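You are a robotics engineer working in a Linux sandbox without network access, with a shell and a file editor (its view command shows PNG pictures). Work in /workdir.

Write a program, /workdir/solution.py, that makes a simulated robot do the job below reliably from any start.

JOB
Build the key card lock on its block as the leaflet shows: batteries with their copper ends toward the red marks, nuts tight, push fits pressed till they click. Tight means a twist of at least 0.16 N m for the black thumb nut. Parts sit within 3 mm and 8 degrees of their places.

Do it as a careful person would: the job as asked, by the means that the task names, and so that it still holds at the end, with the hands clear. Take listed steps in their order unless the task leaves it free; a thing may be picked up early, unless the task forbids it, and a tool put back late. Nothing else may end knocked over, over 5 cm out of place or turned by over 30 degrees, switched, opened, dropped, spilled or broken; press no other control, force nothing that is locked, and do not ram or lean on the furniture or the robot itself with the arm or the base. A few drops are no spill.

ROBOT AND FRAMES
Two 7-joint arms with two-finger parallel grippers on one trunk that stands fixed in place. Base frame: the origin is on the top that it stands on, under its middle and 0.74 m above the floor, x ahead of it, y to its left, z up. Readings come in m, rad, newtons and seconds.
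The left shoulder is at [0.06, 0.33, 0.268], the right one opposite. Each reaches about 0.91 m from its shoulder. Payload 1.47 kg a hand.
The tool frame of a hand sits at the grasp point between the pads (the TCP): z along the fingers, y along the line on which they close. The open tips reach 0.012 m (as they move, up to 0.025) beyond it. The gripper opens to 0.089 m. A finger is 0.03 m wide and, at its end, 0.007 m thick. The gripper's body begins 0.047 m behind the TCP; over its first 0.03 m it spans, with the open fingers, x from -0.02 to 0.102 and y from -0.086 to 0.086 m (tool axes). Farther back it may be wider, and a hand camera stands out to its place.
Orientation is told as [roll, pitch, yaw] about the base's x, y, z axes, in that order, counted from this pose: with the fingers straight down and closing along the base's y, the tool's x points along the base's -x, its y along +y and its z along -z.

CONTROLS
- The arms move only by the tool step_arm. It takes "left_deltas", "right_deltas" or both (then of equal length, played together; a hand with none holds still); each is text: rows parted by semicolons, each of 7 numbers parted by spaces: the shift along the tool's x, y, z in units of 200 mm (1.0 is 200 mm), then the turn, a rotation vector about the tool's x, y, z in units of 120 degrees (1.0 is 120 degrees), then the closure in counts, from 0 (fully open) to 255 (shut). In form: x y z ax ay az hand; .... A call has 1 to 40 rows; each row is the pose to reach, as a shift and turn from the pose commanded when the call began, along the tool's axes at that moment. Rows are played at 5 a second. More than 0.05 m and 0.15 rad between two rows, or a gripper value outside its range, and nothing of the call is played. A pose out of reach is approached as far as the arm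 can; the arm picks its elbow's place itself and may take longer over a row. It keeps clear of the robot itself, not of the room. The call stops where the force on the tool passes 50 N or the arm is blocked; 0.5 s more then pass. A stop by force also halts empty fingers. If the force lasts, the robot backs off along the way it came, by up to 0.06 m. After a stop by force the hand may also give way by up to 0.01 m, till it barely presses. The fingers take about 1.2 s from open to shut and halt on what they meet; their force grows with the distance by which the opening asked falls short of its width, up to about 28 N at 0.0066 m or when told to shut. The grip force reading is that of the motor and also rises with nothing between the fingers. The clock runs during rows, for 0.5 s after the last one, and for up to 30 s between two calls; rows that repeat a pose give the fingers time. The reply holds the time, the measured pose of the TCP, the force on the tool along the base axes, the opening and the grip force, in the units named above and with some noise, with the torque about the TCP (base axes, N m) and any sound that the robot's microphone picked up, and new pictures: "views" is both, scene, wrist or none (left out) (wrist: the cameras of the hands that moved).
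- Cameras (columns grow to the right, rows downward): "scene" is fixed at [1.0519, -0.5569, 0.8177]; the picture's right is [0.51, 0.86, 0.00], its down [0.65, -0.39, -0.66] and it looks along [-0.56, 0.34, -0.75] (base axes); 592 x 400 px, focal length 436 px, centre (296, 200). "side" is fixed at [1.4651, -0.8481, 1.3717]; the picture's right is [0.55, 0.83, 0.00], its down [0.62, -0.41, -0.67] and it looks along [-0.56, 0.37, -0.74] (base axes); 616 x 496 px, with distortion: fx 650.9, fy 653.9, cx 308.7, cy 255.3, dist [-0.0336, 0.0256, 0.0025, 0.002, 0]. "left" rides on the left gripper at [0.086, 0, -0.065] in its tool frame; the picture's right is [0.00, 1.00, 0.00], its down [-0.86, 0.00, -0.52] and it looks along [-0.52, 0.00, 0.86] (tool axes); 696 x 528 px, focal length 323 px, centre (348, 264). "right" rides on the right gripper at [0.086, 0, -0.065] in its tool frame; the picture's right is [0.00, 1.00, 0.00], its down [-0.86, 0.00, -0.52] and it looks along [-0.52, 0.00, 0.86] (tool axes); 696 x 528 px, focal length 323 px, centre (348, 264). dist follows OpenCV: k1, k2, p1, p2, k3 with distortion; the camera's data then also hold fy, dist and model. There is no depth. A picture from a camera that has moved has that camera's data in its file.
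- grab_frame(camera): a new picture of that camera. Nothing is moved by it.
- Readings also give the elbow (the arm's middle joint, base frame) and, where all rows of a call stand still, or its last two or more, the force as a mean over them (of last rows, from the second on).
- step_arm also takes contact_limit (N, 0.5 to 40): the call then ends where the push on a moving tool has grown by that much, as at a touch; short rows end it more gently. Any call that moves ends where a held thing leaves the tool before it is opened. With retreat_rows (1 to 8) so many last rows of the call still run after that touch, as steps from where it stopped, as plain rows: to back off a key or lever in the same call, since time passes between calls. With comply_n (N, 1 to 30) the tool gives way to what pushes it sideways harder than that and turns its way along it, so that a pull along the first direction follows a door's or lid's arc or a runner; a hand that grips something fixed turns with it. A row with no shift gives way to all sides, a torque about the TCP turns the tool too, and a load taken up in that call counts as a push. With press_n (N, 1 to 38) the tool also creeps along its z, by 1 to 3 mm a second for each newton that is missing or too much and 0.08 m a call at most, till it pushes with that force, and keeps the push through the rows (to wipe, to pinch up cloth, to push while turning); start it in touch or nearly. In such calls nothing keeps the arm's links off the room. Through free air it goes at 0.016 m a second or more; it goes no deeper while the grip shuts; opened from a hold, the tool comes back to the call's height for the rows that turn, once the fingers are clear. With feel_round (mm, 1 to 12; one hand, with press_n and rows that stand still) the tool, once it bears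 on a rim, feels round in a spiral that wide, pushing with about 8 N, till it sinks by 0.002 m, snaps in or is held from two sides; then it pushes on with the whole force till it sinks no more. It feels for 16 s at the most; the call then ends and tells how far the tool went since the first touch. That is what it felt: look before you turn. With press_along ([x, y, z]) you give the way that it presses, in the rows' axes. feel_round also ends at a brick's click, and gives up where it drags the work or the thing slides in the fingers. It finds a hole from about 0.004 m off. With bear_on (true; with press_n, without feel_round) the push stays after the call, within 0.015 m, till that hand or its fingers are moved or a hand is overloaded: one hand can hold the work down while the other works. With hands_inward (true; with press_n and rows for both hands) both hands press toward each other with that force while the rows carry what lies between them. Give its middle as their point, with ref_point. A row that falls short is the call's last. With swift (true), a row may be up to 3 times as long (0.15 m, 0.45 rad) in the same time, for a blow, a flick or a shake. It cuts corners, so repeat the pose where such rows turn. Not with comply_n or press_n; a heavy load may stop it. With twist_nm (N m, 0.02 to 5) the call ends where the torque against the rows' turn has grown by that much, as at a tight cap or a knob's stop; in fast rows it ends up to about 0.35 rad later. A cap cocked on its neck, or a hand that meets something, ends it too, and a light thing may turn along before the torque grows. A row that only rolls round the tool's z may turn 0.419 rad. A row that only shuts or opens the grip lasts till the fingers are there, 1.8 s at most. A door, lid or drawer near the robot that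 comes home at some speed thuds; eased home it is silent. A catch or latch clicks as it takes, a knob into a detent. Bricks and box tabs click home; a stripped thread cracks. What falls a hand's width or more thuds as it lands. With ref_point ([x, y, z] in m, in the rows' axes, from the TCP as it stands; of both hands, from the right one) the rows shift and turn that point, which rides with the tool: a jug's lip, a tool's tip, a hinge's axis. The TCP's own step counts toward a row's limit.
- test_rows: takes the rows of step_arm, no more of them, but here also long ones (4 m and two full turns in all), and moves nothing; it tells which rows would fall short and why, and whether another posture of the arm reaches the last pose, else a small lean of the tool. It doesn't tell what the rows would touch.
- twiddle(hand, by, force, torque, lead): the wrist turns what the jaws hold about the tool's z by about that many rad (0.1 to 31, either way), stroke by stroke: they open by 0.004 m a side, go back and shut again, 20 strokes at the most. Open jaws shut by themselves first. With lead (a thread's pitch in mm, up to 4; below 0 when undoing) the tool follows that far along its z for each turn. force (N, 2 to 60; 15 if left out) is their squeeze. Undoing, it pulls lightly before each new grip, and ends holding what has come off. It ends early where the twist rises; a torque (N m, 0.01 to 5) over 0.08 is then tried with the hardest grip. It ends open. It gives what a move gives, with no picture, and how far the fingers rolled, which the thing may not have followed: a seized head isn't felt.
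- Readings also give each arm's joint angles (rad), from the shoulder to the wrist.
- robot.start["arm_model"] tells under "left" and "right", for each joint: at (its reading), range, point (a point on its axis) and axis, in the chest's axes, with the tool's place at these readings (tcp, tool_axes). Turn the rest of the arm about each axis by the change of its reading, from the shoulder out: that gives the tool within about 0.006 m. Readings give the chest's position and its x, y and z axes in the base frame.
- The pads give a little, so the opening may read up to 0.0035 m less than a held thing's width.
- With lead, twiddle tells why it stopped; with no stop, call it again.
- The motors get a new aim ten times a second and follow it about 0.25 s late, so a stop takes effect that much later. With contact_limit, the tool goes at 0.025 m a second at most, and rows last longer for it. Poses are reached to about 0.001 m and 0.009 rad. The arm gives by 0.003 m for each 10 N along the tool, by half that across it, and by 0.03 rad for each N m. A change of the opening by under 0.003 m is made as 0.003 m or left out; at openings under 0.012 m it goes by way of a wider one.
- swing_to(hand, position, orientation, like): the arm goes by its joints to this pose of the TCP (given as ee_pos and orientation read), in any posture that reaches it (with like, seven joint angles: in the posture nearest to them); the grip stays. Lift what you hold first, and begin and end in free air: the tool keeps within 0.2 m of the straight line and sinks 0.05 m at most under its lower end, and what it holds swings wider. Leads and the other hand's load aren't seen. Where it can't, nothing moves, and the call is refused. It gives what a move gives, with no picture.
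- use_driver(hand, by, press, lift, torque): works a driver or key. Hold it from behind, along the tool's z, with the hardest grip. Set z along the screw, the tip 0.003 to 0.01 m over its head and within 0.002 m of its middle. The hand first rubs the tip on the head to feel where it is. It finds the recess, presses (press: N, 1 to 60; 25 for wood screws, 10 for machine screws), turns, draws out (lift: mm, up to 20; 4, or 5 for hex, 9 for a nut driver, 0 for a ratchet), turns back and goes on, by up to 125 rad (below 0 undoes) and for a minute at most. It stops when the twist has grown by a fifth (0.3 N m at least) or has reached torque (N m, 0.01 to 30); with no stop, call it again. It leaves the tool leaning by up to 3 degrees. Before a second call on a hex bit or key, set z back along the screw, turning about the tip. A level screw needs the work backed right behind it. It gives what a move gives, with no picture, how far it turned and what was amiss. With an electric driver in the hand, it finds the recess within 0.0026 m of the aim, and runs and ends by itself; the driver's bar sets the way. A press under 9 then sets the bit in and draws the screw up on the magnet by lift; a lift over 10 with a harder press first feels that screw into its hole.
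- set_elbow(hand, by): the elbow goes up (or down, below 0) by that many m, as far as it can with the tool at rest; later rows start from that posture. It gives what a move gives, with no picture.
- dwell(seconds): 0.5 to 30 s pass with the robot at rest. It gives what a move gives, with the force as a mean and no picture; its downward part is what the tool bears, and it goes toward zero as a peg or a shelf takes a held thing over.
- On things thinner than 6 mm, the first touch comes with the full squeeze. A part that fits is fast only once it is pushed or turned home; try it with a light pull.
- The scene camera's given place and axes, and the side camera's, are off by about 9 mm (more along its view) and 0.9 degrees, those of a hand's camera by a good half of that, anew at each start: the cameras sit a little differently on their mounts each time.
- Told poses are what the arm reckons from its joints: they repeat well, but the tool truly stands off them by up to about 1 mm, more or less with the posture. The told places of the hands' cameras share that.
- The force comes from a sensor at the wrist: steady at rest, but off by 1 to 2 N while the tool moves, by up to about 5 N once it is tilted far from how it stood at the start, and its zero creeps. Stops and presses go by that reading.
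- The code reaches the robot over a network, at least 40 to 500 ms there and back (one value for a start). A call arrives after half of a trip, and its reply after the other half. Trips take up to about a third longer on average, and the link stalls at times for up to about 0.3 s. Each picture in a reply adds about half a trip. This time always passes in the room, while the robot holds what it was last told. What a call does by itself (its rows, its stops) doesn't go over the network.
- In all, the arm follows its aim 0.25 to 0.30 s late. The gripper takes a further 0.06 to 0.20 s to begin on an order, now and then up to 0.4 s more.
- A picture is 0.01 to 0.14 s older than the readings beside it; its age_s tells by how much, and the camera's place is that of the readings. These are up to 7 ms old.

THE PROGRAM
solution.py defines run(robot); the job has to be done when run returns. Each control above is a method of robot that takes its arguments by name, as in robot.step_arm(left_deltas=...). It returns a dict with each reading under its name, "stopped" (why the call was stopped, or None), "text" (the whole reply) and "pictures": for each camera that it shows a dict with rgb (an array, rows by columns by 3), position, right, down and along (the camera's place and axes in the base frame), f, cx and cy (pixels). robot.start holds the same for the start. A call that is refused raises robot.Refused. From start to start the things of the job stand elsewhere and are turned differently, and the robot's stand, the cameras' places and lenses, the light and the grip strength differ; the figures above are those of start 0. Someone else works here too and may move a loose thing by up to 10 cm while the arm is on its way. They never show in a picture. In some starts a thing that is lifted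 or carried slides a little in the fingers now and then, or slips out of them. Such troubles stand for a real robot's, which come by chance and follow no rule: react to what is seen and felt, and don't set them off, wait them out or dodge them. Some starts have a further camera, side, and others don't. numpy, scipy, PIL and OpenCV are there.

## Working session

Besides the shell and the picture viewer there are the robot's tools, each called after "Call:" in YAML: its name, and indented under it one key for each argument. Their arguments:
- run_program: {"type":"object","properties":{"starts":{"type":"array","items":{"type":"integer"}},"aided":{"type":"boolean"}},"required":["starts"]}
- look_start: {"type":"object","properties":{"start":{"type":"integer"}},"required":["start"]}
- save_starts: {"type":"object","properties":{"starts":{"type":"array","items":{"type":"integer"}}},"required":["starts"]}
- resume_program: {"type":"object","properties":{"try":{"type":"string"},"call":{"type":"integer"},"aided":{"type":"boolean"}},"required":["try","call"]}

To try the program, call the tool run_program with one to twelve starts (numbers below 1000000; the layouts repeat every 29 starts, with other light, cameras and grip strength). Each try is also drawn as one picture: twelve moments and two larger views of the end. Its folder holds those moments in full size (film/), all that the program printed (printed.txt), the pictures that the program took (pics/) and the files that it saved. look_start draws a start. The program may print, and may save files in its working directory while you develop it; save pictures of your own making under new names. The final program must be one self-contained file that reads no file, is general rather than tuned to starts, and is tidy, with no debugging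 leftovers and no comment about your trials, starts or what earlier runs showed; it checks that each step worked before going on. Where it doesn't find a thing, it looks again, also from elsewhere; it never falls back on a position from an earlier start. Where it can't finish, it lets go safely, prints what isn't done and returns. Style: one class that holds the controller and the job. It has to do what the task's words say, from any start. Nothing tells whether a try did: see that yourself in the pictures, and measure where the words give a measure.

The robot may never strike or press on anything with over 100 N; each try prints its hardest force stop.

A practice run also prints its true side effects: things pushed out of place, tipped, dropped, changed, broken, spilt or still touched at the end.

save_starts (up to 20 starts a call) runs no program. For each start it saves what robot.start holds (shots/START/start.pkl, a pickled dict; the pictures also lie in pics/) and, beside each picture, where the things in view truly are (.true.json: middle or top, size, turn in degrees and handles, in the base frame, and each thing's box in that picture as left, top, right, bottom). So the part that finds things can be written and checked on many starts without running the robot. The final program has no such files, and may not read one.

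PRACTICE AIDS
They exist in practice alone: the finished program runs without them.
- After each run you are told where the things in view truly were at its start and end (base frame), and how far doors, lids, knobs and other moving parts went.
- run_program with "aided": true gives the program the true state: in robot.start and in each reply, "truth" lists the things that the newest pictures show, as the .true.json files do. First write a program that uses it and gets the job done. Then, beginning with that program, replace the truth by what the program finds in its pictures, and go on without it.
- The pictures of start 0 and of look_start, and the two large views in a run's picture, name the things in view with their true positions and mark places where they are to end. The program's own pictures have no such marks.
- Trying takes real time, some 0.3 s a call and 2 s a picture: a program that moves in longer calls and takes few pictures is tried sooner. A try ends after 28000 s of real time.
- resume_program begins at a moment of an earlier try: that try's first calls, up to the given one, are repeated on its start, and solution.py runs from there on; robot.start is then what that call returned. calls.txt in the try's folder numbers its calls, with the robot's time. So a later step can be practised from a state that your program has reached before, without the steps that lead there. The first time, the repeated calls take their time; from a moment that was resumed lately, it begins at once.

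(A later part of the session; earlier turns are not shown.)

```bash
cd /workdir && wc -l dev/*.py && cat dev/build.sh
```

```text
    88 dev/base0.py
     9 dev/crop.py
    49 dev/data.py
     6 dev/ed.py
    12 dev/fitall.py
    60 dev/fitlib.py
    32 dev/fitparts.py
   232 dev/geo.py
    13 dev/mos.py
    40 dev/parts0.py
   213 dev/s1_geo.py
   127 dev/s2_kit.py
   206 dev/s3_vision.py
   161 dev/s3b_find.py
   128 dev/s4_arm.py
   547 dev/s5_job.py
    11 dev/sheet.py
  1382 dev/sol.py
    27 dev/t_plan.py
    34 dev/t_travel.py
     8 dev/tr.py
   191 dev/xdev.py
  3576 total
cd /workdir/dev; F="s1_geo.py s2_kit.py s3_vision.py s3b_find.py s4_arm.py s5_job.py"; cat $F "$@" > ../solution.py; cat $F > sol.py; python -c "import ast;ast.parse(open('../solution.py').read())"
```

```bash
cd /workdir && cat dev/s1_geo.py dev/s2_kit.py
```

```text
"""Builds the key card lock on its test block.

Every thing of the kit is known by its shape, made of boxes and cylinders. The shapes are matched to the
pictures, first by their colours to find them and then by their edges to measure them. The hand cameras are
calibrated on the block. Lengths are in metres, except in the tables of shapes, which are in millimetres.
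"""
from functools import lru_cache
from types import SimpleNamespace

import cv2
import numpy as np
from scipy.spatial.transform import Rotation

MM = 1e-3
DEG = np.pi / 180
DOWN = np.diag([-1.0, 1.0, -1.0])


# ---------------------------------------------------------------- frames

def rot(vector):
    return cv2.Rodrigues(np.asarray(vector, float))[0]


def rotvec(matrix):
    return Rotation.from_matrix(matrix[:3, :3]).as_rotvec()


def pose(xyz=(0, 0, 0), turn=(0, 0, 0)):
    frame = np.eye(4)
    frame[:3, :3] = turn if np.ndim(turn) == 2 else rot(turn)
    frame[:3, 3] = xyz
    return frame


def flat(x, y, z, yaw=0.0):
    return pose((x, y, z), (0, 0, yaw))


def inv(frame):
    return pose(-frame[:3, :3].T @ frame[:3, 3], frame[:3, :3].T)


def apply(frame, points):
    return np.asarray(points, float) @ frame[:3, :3].T + frame[:3, 3]


def raised(frame, by):
    return pose((0, 0, by)) @ frame


def yaw_of(frame):
    return np.arctan2(frame[1, 0], frame[0, 0])


def slant(direction):
    """Angle between a direction and straight down."""
    return np.arccos(np.clip(-direction[2] / np.linalg.norm(direction), -1, 1))


def wrap(angle):
    return (angle + np.pi) % (2 * np.pi) - np.pi


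def gap(a, b):
    """Distance and angle between two poses."""
    return np.linalg.norm(a[:3, 3] - b[:3, 3]), np.linalg.norm(rotvec(inv(a) @ b))


def between(a, b, share):
    step = inv(a) @ b
    return a @ pose(step[:3, 3] * share, rotvec(step) * share)


# ---------------------------------------------------------------- shapes

# colour facing up, colour facing sideways, and by what factor it may be lighter or darker (metals mirror the room)
PAINT = {
    'mat': ((132, 140, 122), (90, 96, 83), 1.2), 'wood': ((95, 65, 42), (45, 36, 25), 1),
    'plate': ((180, 185, 180), (110, 113, 106), 1), 'black': ((28, 27, 26), (11, 11, 11), 1),
    'red': ((235, 80, 45), (120, 35, 15), 1), 'white': ((226, 225, 212), (200, 198, 188), 1),
    'blue': ((75, 138, 202), (30, 70, 115), 1), 'copper': ((100, 48, 10), (70, 38, 12), 1.5),
    'green': ((14, 110, 50), (5, 60, 25), 1), 'orange': ((240, 150, 70), (110, 52, 11), 1),
    'steel': ((105, 95, 84), (110, 112, 100), 1.8), 'brass': ((115, 75, 8), (62, 48, 11), 1.5),
    'bronze': ((92, 72, 43), (69, 63, 37), 1.3), 'grey': ((56, 55, 53), (18, 19, 17), 1),
    'pine': ((180, 152, 110), (140, 115, 78), 1), 'hole': ((32, 28, 22), (32, 28, 22), 1),
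}
PAINTS = list(PAINT)
FACING_UP, FACING_SIDE, SHINE = (np.array([PAINT[name][k] for name in PAINTS], float) for k in range(3))


def box(x0, x1, y0, y1, z0, z1, paint, weight=1.0):
    """A solid; its weight tells how much its edges count in a fit."""
    low, high = np.sort([[x0, y0, z0], [x1, y1, z1]], axis=0) * MM
    return low, high, -1, PAINTS.index(paint), weight


def cylinder(axis, u, v, radius, start, end, paint, weight=1.0):
    low, high = [u - radius, v - radius], [u + radius, v + radius]
    low.insert(axis, start)
    high.insert(axis, end)
    return np.array(low) * MM, np.array(high) * MM, axis, PAINTS.index(paint), weight


def rim(x0, x1, y, wall, z0, z1, paint, weight=1.0):
    return [box(x0, x0 + wall, -y, y, z0, z1, paint, weight), box(x1 - wall, x1, -y, y, z0, z1, paint, weight),
            box(x0, x1, -y, wall - y, z0, z1, paint, weight), box(x0, x1, y - wall, y, z0, z1, paint, weight)]


def make_shape(solids, spacing=1.2 * MM):
    """A rigid thing, with points spread along the sharp edges of its solids."""
    low, high, axis, paint, weight = (np.array(column) for column in zip(*solids))
    mid, half, centre = (low + high) / 2, (high - low) / 2, (low.min(0) + high.max(0)) / 2
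    counts = np.maximum(2, np.round(2 * half / spacing)).astype(int)
    points, tangents, owner, unit = [np.zeros((0, 3))], [np.zeros((0, 3))], [], np.eye(3)
    for k in np.flatnonzero(weight > 0):
        for a in (range(3) if axis[k] < 0 else [axis[k]]):
            b, c = (a + 1) % 3, (a + 2) % 3
            if axis[k] < 0:
                run = spread(counts[k, a]) * half[k, a] * unit[a]
                lines = [(run + sb * half[k, b] * unit[b] + sc * half[k, c] * unit[c], np.tile(unit[a], (len(run), 1)))
                         for sb in (-1, 1) for sc in (-1, 1)]
            else:
                angle = np.pi * spread(3 * counts[k, b] + 4)
                ring = half[k, b] * (np.cos(angle) * unit[b] + np.sin(angle) * unit[c])
                lines = [(ring + side * half[k, a] * unit[a], np.cos(angle) * unit[c] - np.sin(angle) * unit[b])
                         for side in (-1, 1)]
            for line, tangent in lines:
                points.append(mid[k] + line)
                tangents.append(tangent)
                owner += [k] * len(line)
    return SimpleNamespace(solids=solids, mid=mid, half=half, axis=axis, paint=paint, weight=weight, counts=counts,
                           low=low.min(0), high=high.max(0), centre=centre, radius=np.linalg.norm(high.max(0) - centre),
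                           points=np.vstack(points), tangents=np.vstack(tangents), owner=np.array(owner, int))


def spread(count):
    return ((np.arange(count) + 0.5) / count * 2 - 1)[:, None]


def edge_points(shape, eye):
    """Points on the sharp edges and on the outlines of the cylinders as seen from eye."""
    points, tangents, owner = [shape.points], [shape.tangents], [shape.owner]
    for k in np.flatnonzero((shape.weight > 0) & (shape.axis >= 0)):
        a = shape.axis[k]
        along, count = np.eye(3)[a], shape.counts[k, a]
        out = (eye - shape.mid[k]) * (1 - along)
        ratio = shape.half[k, (a + 1) % 3] / (np.linalg.norm(out) + 1e-9)
        cos = min(1.0, ratio)
        for side in (-1, 1):
            outline = (cos * out + side * np.sqrt(1 - cos * cos) * np.cross(along, out)) * ratio
            points.append(shape.mid[k] + outline + spread(count) * shape.half[k, a] * along)
            tangents.append(np.tile(along, (count, 1)))
            owner.append(np.full(count, k))
    return np.vstack(points), np.vstack(tangents), np.concatenate(owner)


def cast(shape, eye, rays):
    """Distance, solid and surface normal at which each unit ray from eye first meets the shape."""
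    best, which, normal = np.full(len(rays), np.inf), np.zeros(len(rays), int), np.zeros((len(rays), 3))
    for k, axis in enumerate(shape.axis):
        to, half = shape.mid[k] - eye, shape.half[k]
        near = np.flatnonzero(to @ to - np.maximum(rays @ to, 0) ** 2 <= half @ half)
        if not len(near):
            continue
        ray = rays[near] + 1e-12
        enter, leave = (to - np.sign(ray) * half) / ray, (to + np.sign(ray) * half) / ray
        b, c = (axis + 1) % 3, (axis + 2) % 3
        if axis >= 0:
            square, dot = ray[:, b] ** 2 + ray[:, c] ** 2, ray[:, b] * to[b] + ray[:, c] * to[c]
            rest = dot * dot - square * (to[b] ** 2 + to[c] ** 2 - half[b] ** 2)
            root = np.sqrt(np.maximum(rest, 0))
            enter[:, b] = enter[:, c] = np.where(rest > 0, (dot - root) / square, np.inf)
            leave[:, b] = leave[:, c] = (dot + root) / square
        distance, face = enter.max(1), enter.argmax(1)
        hit = (distance < leave.min(1)) & (distance > 0) & (distance < best[near])
        distance, face, ray, near = distance[hit], face[hit], ray[hit], near[hit]
        facing = -np.eye(3)[face] * np.sign(ray)
        if axis >= 0:
            outward = (ray * distance[:, None] - to) * (1 - np.eye(3)[axis]) / half[b]
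            facing = np.where((face == axis)[:, None], facing, outward)
        best[near], which[near], normal[near] = distance, k, facing
    return best, which, normal


def distances(scene, points, beyond=0.08):
    """Signed distance of each point from the nearest thing of a scene, a list of (shape, pose)."""
    least = np.full(len(points), beyond)
    for shape, frame in scene:
        local = apply(inv(frame), points)
        near = np.flatnonzero((np.maximum(shape.low - local, local - shape.high) < beyond).all(1))
        offset = np.abs(local[near, None] - shape.mid)
        out = offset - shape.half
        for k in np.flatnonzero(shape.axis >= 0):
            b, c = (shape.axis[k] + 1) % 3, (shape.axis[k] + 2) % 3
            out[:, k, b], out[:, k, c] = np.hypot(offset[:, k, b], offset[:, k, c]) - shape.half[k, b], -1
        signed = np.linalg.norm(np.maximum(out, 0), axis=2) + np.minimum(out.max(2), 0)
        least[near] = np.minimum(least[near], signed.min(1))
    return least


def outline(scene, most=300):
    return np.vstack([apply(frame, shape.points[::len(shape.points) // most + 1]) for shape, frame in scene])


def riding(load, tool):
    return [(shape, tool @ frame) for shape, frame in load]


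def clearance(scene, other):
    return min(distances(scene, outline(other)).min(), distances(other, outline(scene)).min())


# ---------------------------------------------------------------- the kit and the gripper

MAT = (-0.395, 0.395), (-0.235, 0.085)
MAT_TOP = 0.008
BOTH = (-1, 1)

BLOCK = make_shape([
    box(-179.5, 179.5, -47.5, 47.5, 0, 40.3, 'wood', 0.3), box(-157.5, 157.5, -24.9, 24.9, 40.3, 44, 'plate', 0.6),
    *rim(-140, -14.5, 23.3, 3.4, 44, 47.5, 'plate', 0.5), *rim(16, 27.8, 15.35, 2.8, 44, 50.6, 'black', 2),
    *rim(46, 68, 19, 2.7, 44, 48.5, 'plate'), cylinder(2, 99, 0, 16.3, 44, 47.3, 'plate'),
    *[cylinder(2, -2.1, 16 * side, 2.7, 44, 50.4, 'brass') for side in BOTH],
    *[cylinder(2, 78.5, 7.2 * side, 1.9, 44, 55, 'plate') for side in BOTH],
    *[cylinder(2, x, 0, 4.45, 44, 71, 'plate') for x in (-149.4, 39)],
    *[cylinder(2, x, 0, 2.45, 71, 85, 'steel') for x in (-149.4, 39)], cylinder(2, 138, 0, 3, 44, 83, 'steel')])

SHAPES = {
    'holder': make_shape([
        box(-59.3, 59.3, -19.5, 19.5, 0, 3.7, 'black'), box(-2.25, 2.25, -19.5, 19.5, 0, 15.3, 'black'),
        box(-59.3, 59.3, -0.9, 0.9, 0, 10, 'black'), box(54.8, 59.3, -19.5, 19.5, 15.5, 15.8, 'red'),
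        *[box(54.8 * end, 59.3 * end, -19.5, 19.5, 0, 15.5, 'black') for end in BOTH],
        *[box(x0, x1, 17.5 * side, 19.5 * side, 0, 10.4, 'black') for side in BOTH
          for x0, x1 in ((-59.3, -40.8), (-16.4, 16.4), (40.8, 59.3))],
        *[box(x - dx, x + dx, 9.05 * side - dy, 9.05 * side + dy, 3.7, top, paint) for side in BOTH
          for x in (-16.25, 40.9) for dx, dy, top, paint in ((7.85, 4.3, 3.75, 'red'), (4, 1, 3.8, 'white'),
                                                             (1, 4, 3.8, 'white'))],
        *[box(x - 3.5, x + 3.5, 8.05 * side, 10.05 * side, 3.7, 3.8, 'white') for side in BOTH
          for x in (-43.35, 13.75)]]),
    'battery': make_shape([
        cylinder(0, 0, 7, 6.9, -24.8, 10.1, 'blue'), cylinder(0, 0, 7, 6.9, 10.1, 22.5, 'copper'),
        cylinder(0, 0, 7, 6.7, 22.5, 23.1, 'blue', 0.3), cylinder(0, 0, 7, 2.5, 23.1, 25, 'steel', 0)]),
    'reader': make_shape([
        box(-18, 18, -21, 21, 8.4, 10, 'green'), box(-15, 5, -11, 11, 10, 20.7, 'steel'),
        box(8.5, 13.5, -12, 12, 2, 8.4, 'black', 0),
        *[box(x - 2.5, x + 2.5, 14 * side, 18 * side, 10, 11.2, 'black') for side in BOTH for x in (-10.5, -1.5)]]),
    'motor': make_shape([
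        box(-7.9, 7.9, -16, 16, 0, 3.2, 'orange'), box(-7.95, 7.95, -16, -4.1, 3.2, 17.6, 'orange'),
        box(-7, 7, -4.1, 14.5, 3.2, 15.2, 'steel', 0.2)]),
    'follower': make_shape([
        cylinder(2, 0, 0, 12.7, 0, 13, 'brass'), box(-23.9, -11.5, -3.85, 3.85, 5, 13, 'brass', 2),
        box(-4.2, 4.2, -4.2, 4.2, 13, 13.02, 'hole', 0.5)]),
    'spindle': make_shape([box(-4, 4, -4, 4, 0, 50.3, 'steel'), cylinder(2, 0, 0, 8.4, 22.5, 26, 'steel')]),
    'cover': make_shape([
        box(-162, 162, -29, 29, 0, 34, 'bronze'), box(-80, 10, -22, 22, 34, 34.4, 'black'),
        cylinder(2, -35, 0, 5.8, 34, 34.45, 'white'), box(-73.1, -70.9, -9, 9, 34, 34.45, 'green'),
        *[cylinder(2, x, 0, radius, 34, 34.02, 'black') for x, radius in ((-149.3, 3.4), (39, 3.4), (99, 6.5),
                                                                          (138, 3.9))]]),
    'nut': make_shape([cylinder(2, 0, 0, 11.15, 0, 11.5, 'grey'), cylinder(2, 0, 0, 9.3, 11.5, 14, 'grey')]),
    'turn': make_shape([cylinder(2, 0, 0, 12.8, 0, 9.3, 'steel'), box(-12.5, 12.5, -3.35, 3.35, 9.3, 23, 'steel')]),
    'lever': make_shape([cylinder(2, 0, 0, 11.9, 0, 19, 'steel'), cylinder(2, 0, 0, 10, 19, 42.4, 'steel'),
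                         cylinder(1, 0, 33, 9, -107.3, 0, 'steel')]),
}

# the wooden rests on which some parts lie ready, in the frames of these parts
RESTS = {
    'battery': make_shape([box(14.5 * end, 23 * end, 7.5 * side, 11 * side, 0, 3, 'pine', 0)
                           for end in BOTH for side in BOTH]),
    'reader': make_shape([box(-15, -10, -17, 17, 0, 8.4, 'pine', 0)]),
    'spindle': make_shape([box(-10.7, 10.7, -10.7, 10.7, 0, 18, 'pine')]),
    'lever': make_shape([box(-15, 15, -99, -87, 0, 24, 'pine', 0)]),
}
ON_RESTS = {name: make_shape(SHAPES[name].solids + rest.solids) for name, rest in RESTS.items()}

# the room behind the block that is left to the leaflet on its stand, in the block's frame
LEAFLET = make_shape([box(-420, 420, 100 + 0.56 * z, 440, z - 8, z + 22, 'white') for z in range(0, 270, 30)], 25 * MM)
COLUMN = make_shape([cylinder(2, 0, 0, 70, 0, 330, 'white')], 15 * MM)


def grip(closing, *bounds, spin=None):
    """The pads meet the faces of a box that lie across the closing axis; they may be spun about a round axis."""
    low, high = np.reshape(bounds, (3, 2)).T * MM
    half = (high - low) / 2 * (1 - np.eye(3)[closing])
    patch = np.stack(np.meshgrid(*(np.linspace(-size, size, 7 if size else 1) for size in half)), -1).reshape(-1, 3)
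    return SimpleNamespace(centre=(low + high) / 2, width=(high - low)[closing], closing=np.eye(3)[closing],
                           patch=patch, spin=None if spin is None else np.eye(3)[spin])


def kind(seats, grips, floor, entry, entered, button=None, alike=(2, 1)):
    """How a kind of part goes on.

    The fingertips stay above floor. The part can first meet its seat when it is entry above it, and it has found
    its way in once it is less than entered above it. A push fit is pressed at its button. alike is an axis and the
    number of turns about it after which the part is the same."""
    return SimpleNamespace(seats=[pose(np.array(seat) * MM) for seat in seats], grips=grips, floor=floor * MM,
                           entry=entry * MM, entered=entered * MM, button=button and np.array(button) * MM,
                           alike=[rot(np.eye(3)[alike[0]] * 2 * np.pi * k / alike[1]) for k in range(alike[1])],
                           yaws=alike[1] if alike[0] == 2 else 1)


# in the order of the leaflet
KINDS = {
    'holder': kind([(-77.2, 0, 43.7)], [grip(1, -12, 12, -19.6, 19.6, 7, 15)], 5, 4, 3, (0, 0, 15.3)),
    'battery': kind([(-77.4 + x, y, 47.4) for y in (-9.05, 9.05) for x in (-28.55, 28.55)],
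                    [grip(1, -7, 7, -6.9, 6.9, 7, 7, spin=0)], 2.5, 12, 9.5, (0, 0, 13.6), (0, 24)),
    'reader': kind([(10.8, 0, 42.2)], [grip(1, -9, 15, -11, 11, 16, 20.7)], 13, 7, 8.5, (0, 0, 20.7)),
    'motor': kind([(57, 0, 43.5)], [grip(1, -7, 7, -16, 16, 9, 15)], 6, 5, 3, (0, -9, 17.6)),
    'follower': kind([(99, 0, 43.5)], [grip(1, 0, 0, -12.9, 12.9, 6, 13)], 4.5, 7, 2.6),
    'spindle': kind([(99, 0, 43.5)], [grip(axis, -4, 4, -4, 4, 32, 50) for axis in (0, 1)], 28, 14, 6, alike=(2, 4)),
    'cover': kind([(0, 0, 40.2)], [grip(1, -12, 12, -29, 29, 14, 32)], 8, 55, 3),
    'nut': kind([(-149.4, 0, 74.2), (39, 0, 74.2)], [grip(1, 0, 0, -10.9, 10.9, 5, 11.5, spin=2)], 3, 11, 7.5,
                alike=(2, 12)),
    'turn': kind([(138, 0, 74.5)], [grip(1, -12, 12, -4, 4, 13, 23)], 10.5, 9, 7.7, (0, 0, 23), (2, 2)),
    'lever': kind([(99, 0, 74.7)], [grip(0, -8.8, 8.8, -39, -15, 33, 33, spin=1)], 6, 20, 8, (0, 0, 42.2)),
}
EASIEST_SEEN_FIRST = 'cover', 'holder', 'lever', 'battery', 'reader', 'motor', 'follower', 'nut', 'turn', 'spindle'

FULL_OPENING = 0.0888
CAMERA = pose((0.086, 0, -0.065), np.array([[0, -0.855, -0.518], [1, 0, 0], [0, -0.518, 0.855]]))
CAMERA_LEAN = 31.2 * DEG


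def tip_reach(opening):
    """How far the fingertips, which swing on links, stand beyond the tool's point at this opening."""
    return np.sqrt(0.055 ** 2 - (opening / 2 - 0.009) ** 2) - 0.0296


@lru_cache(maxsize=None)
def gripper_shape(opening_mm):
    y, tip = opening_mm / 2, tip_reach(opening_mm * MM) / MM
    solids = [box(-29, 30, -53, 53, -150, -45, 'white'), box(72, 108, -16, 16, -97, -62, 'black')]
    for s in BOTH:
        solids += [box(-15, 15, s * y, s * (y + 7), tip - 38, tip, 'black'),
                   box(-9, 9, s * (y + 7), s * (y + 12.5), tip - 40, tip - 9, 'black'),
                   box(-15, 15, s * y, s * (y + 22), tip - 70, tip - 36, 'black'),
                   box(-9, 9, s * y, s * (y + 50), tip - 80, tip - 54, 'black')]
    return make_shape(solids, 5 * MM)
```

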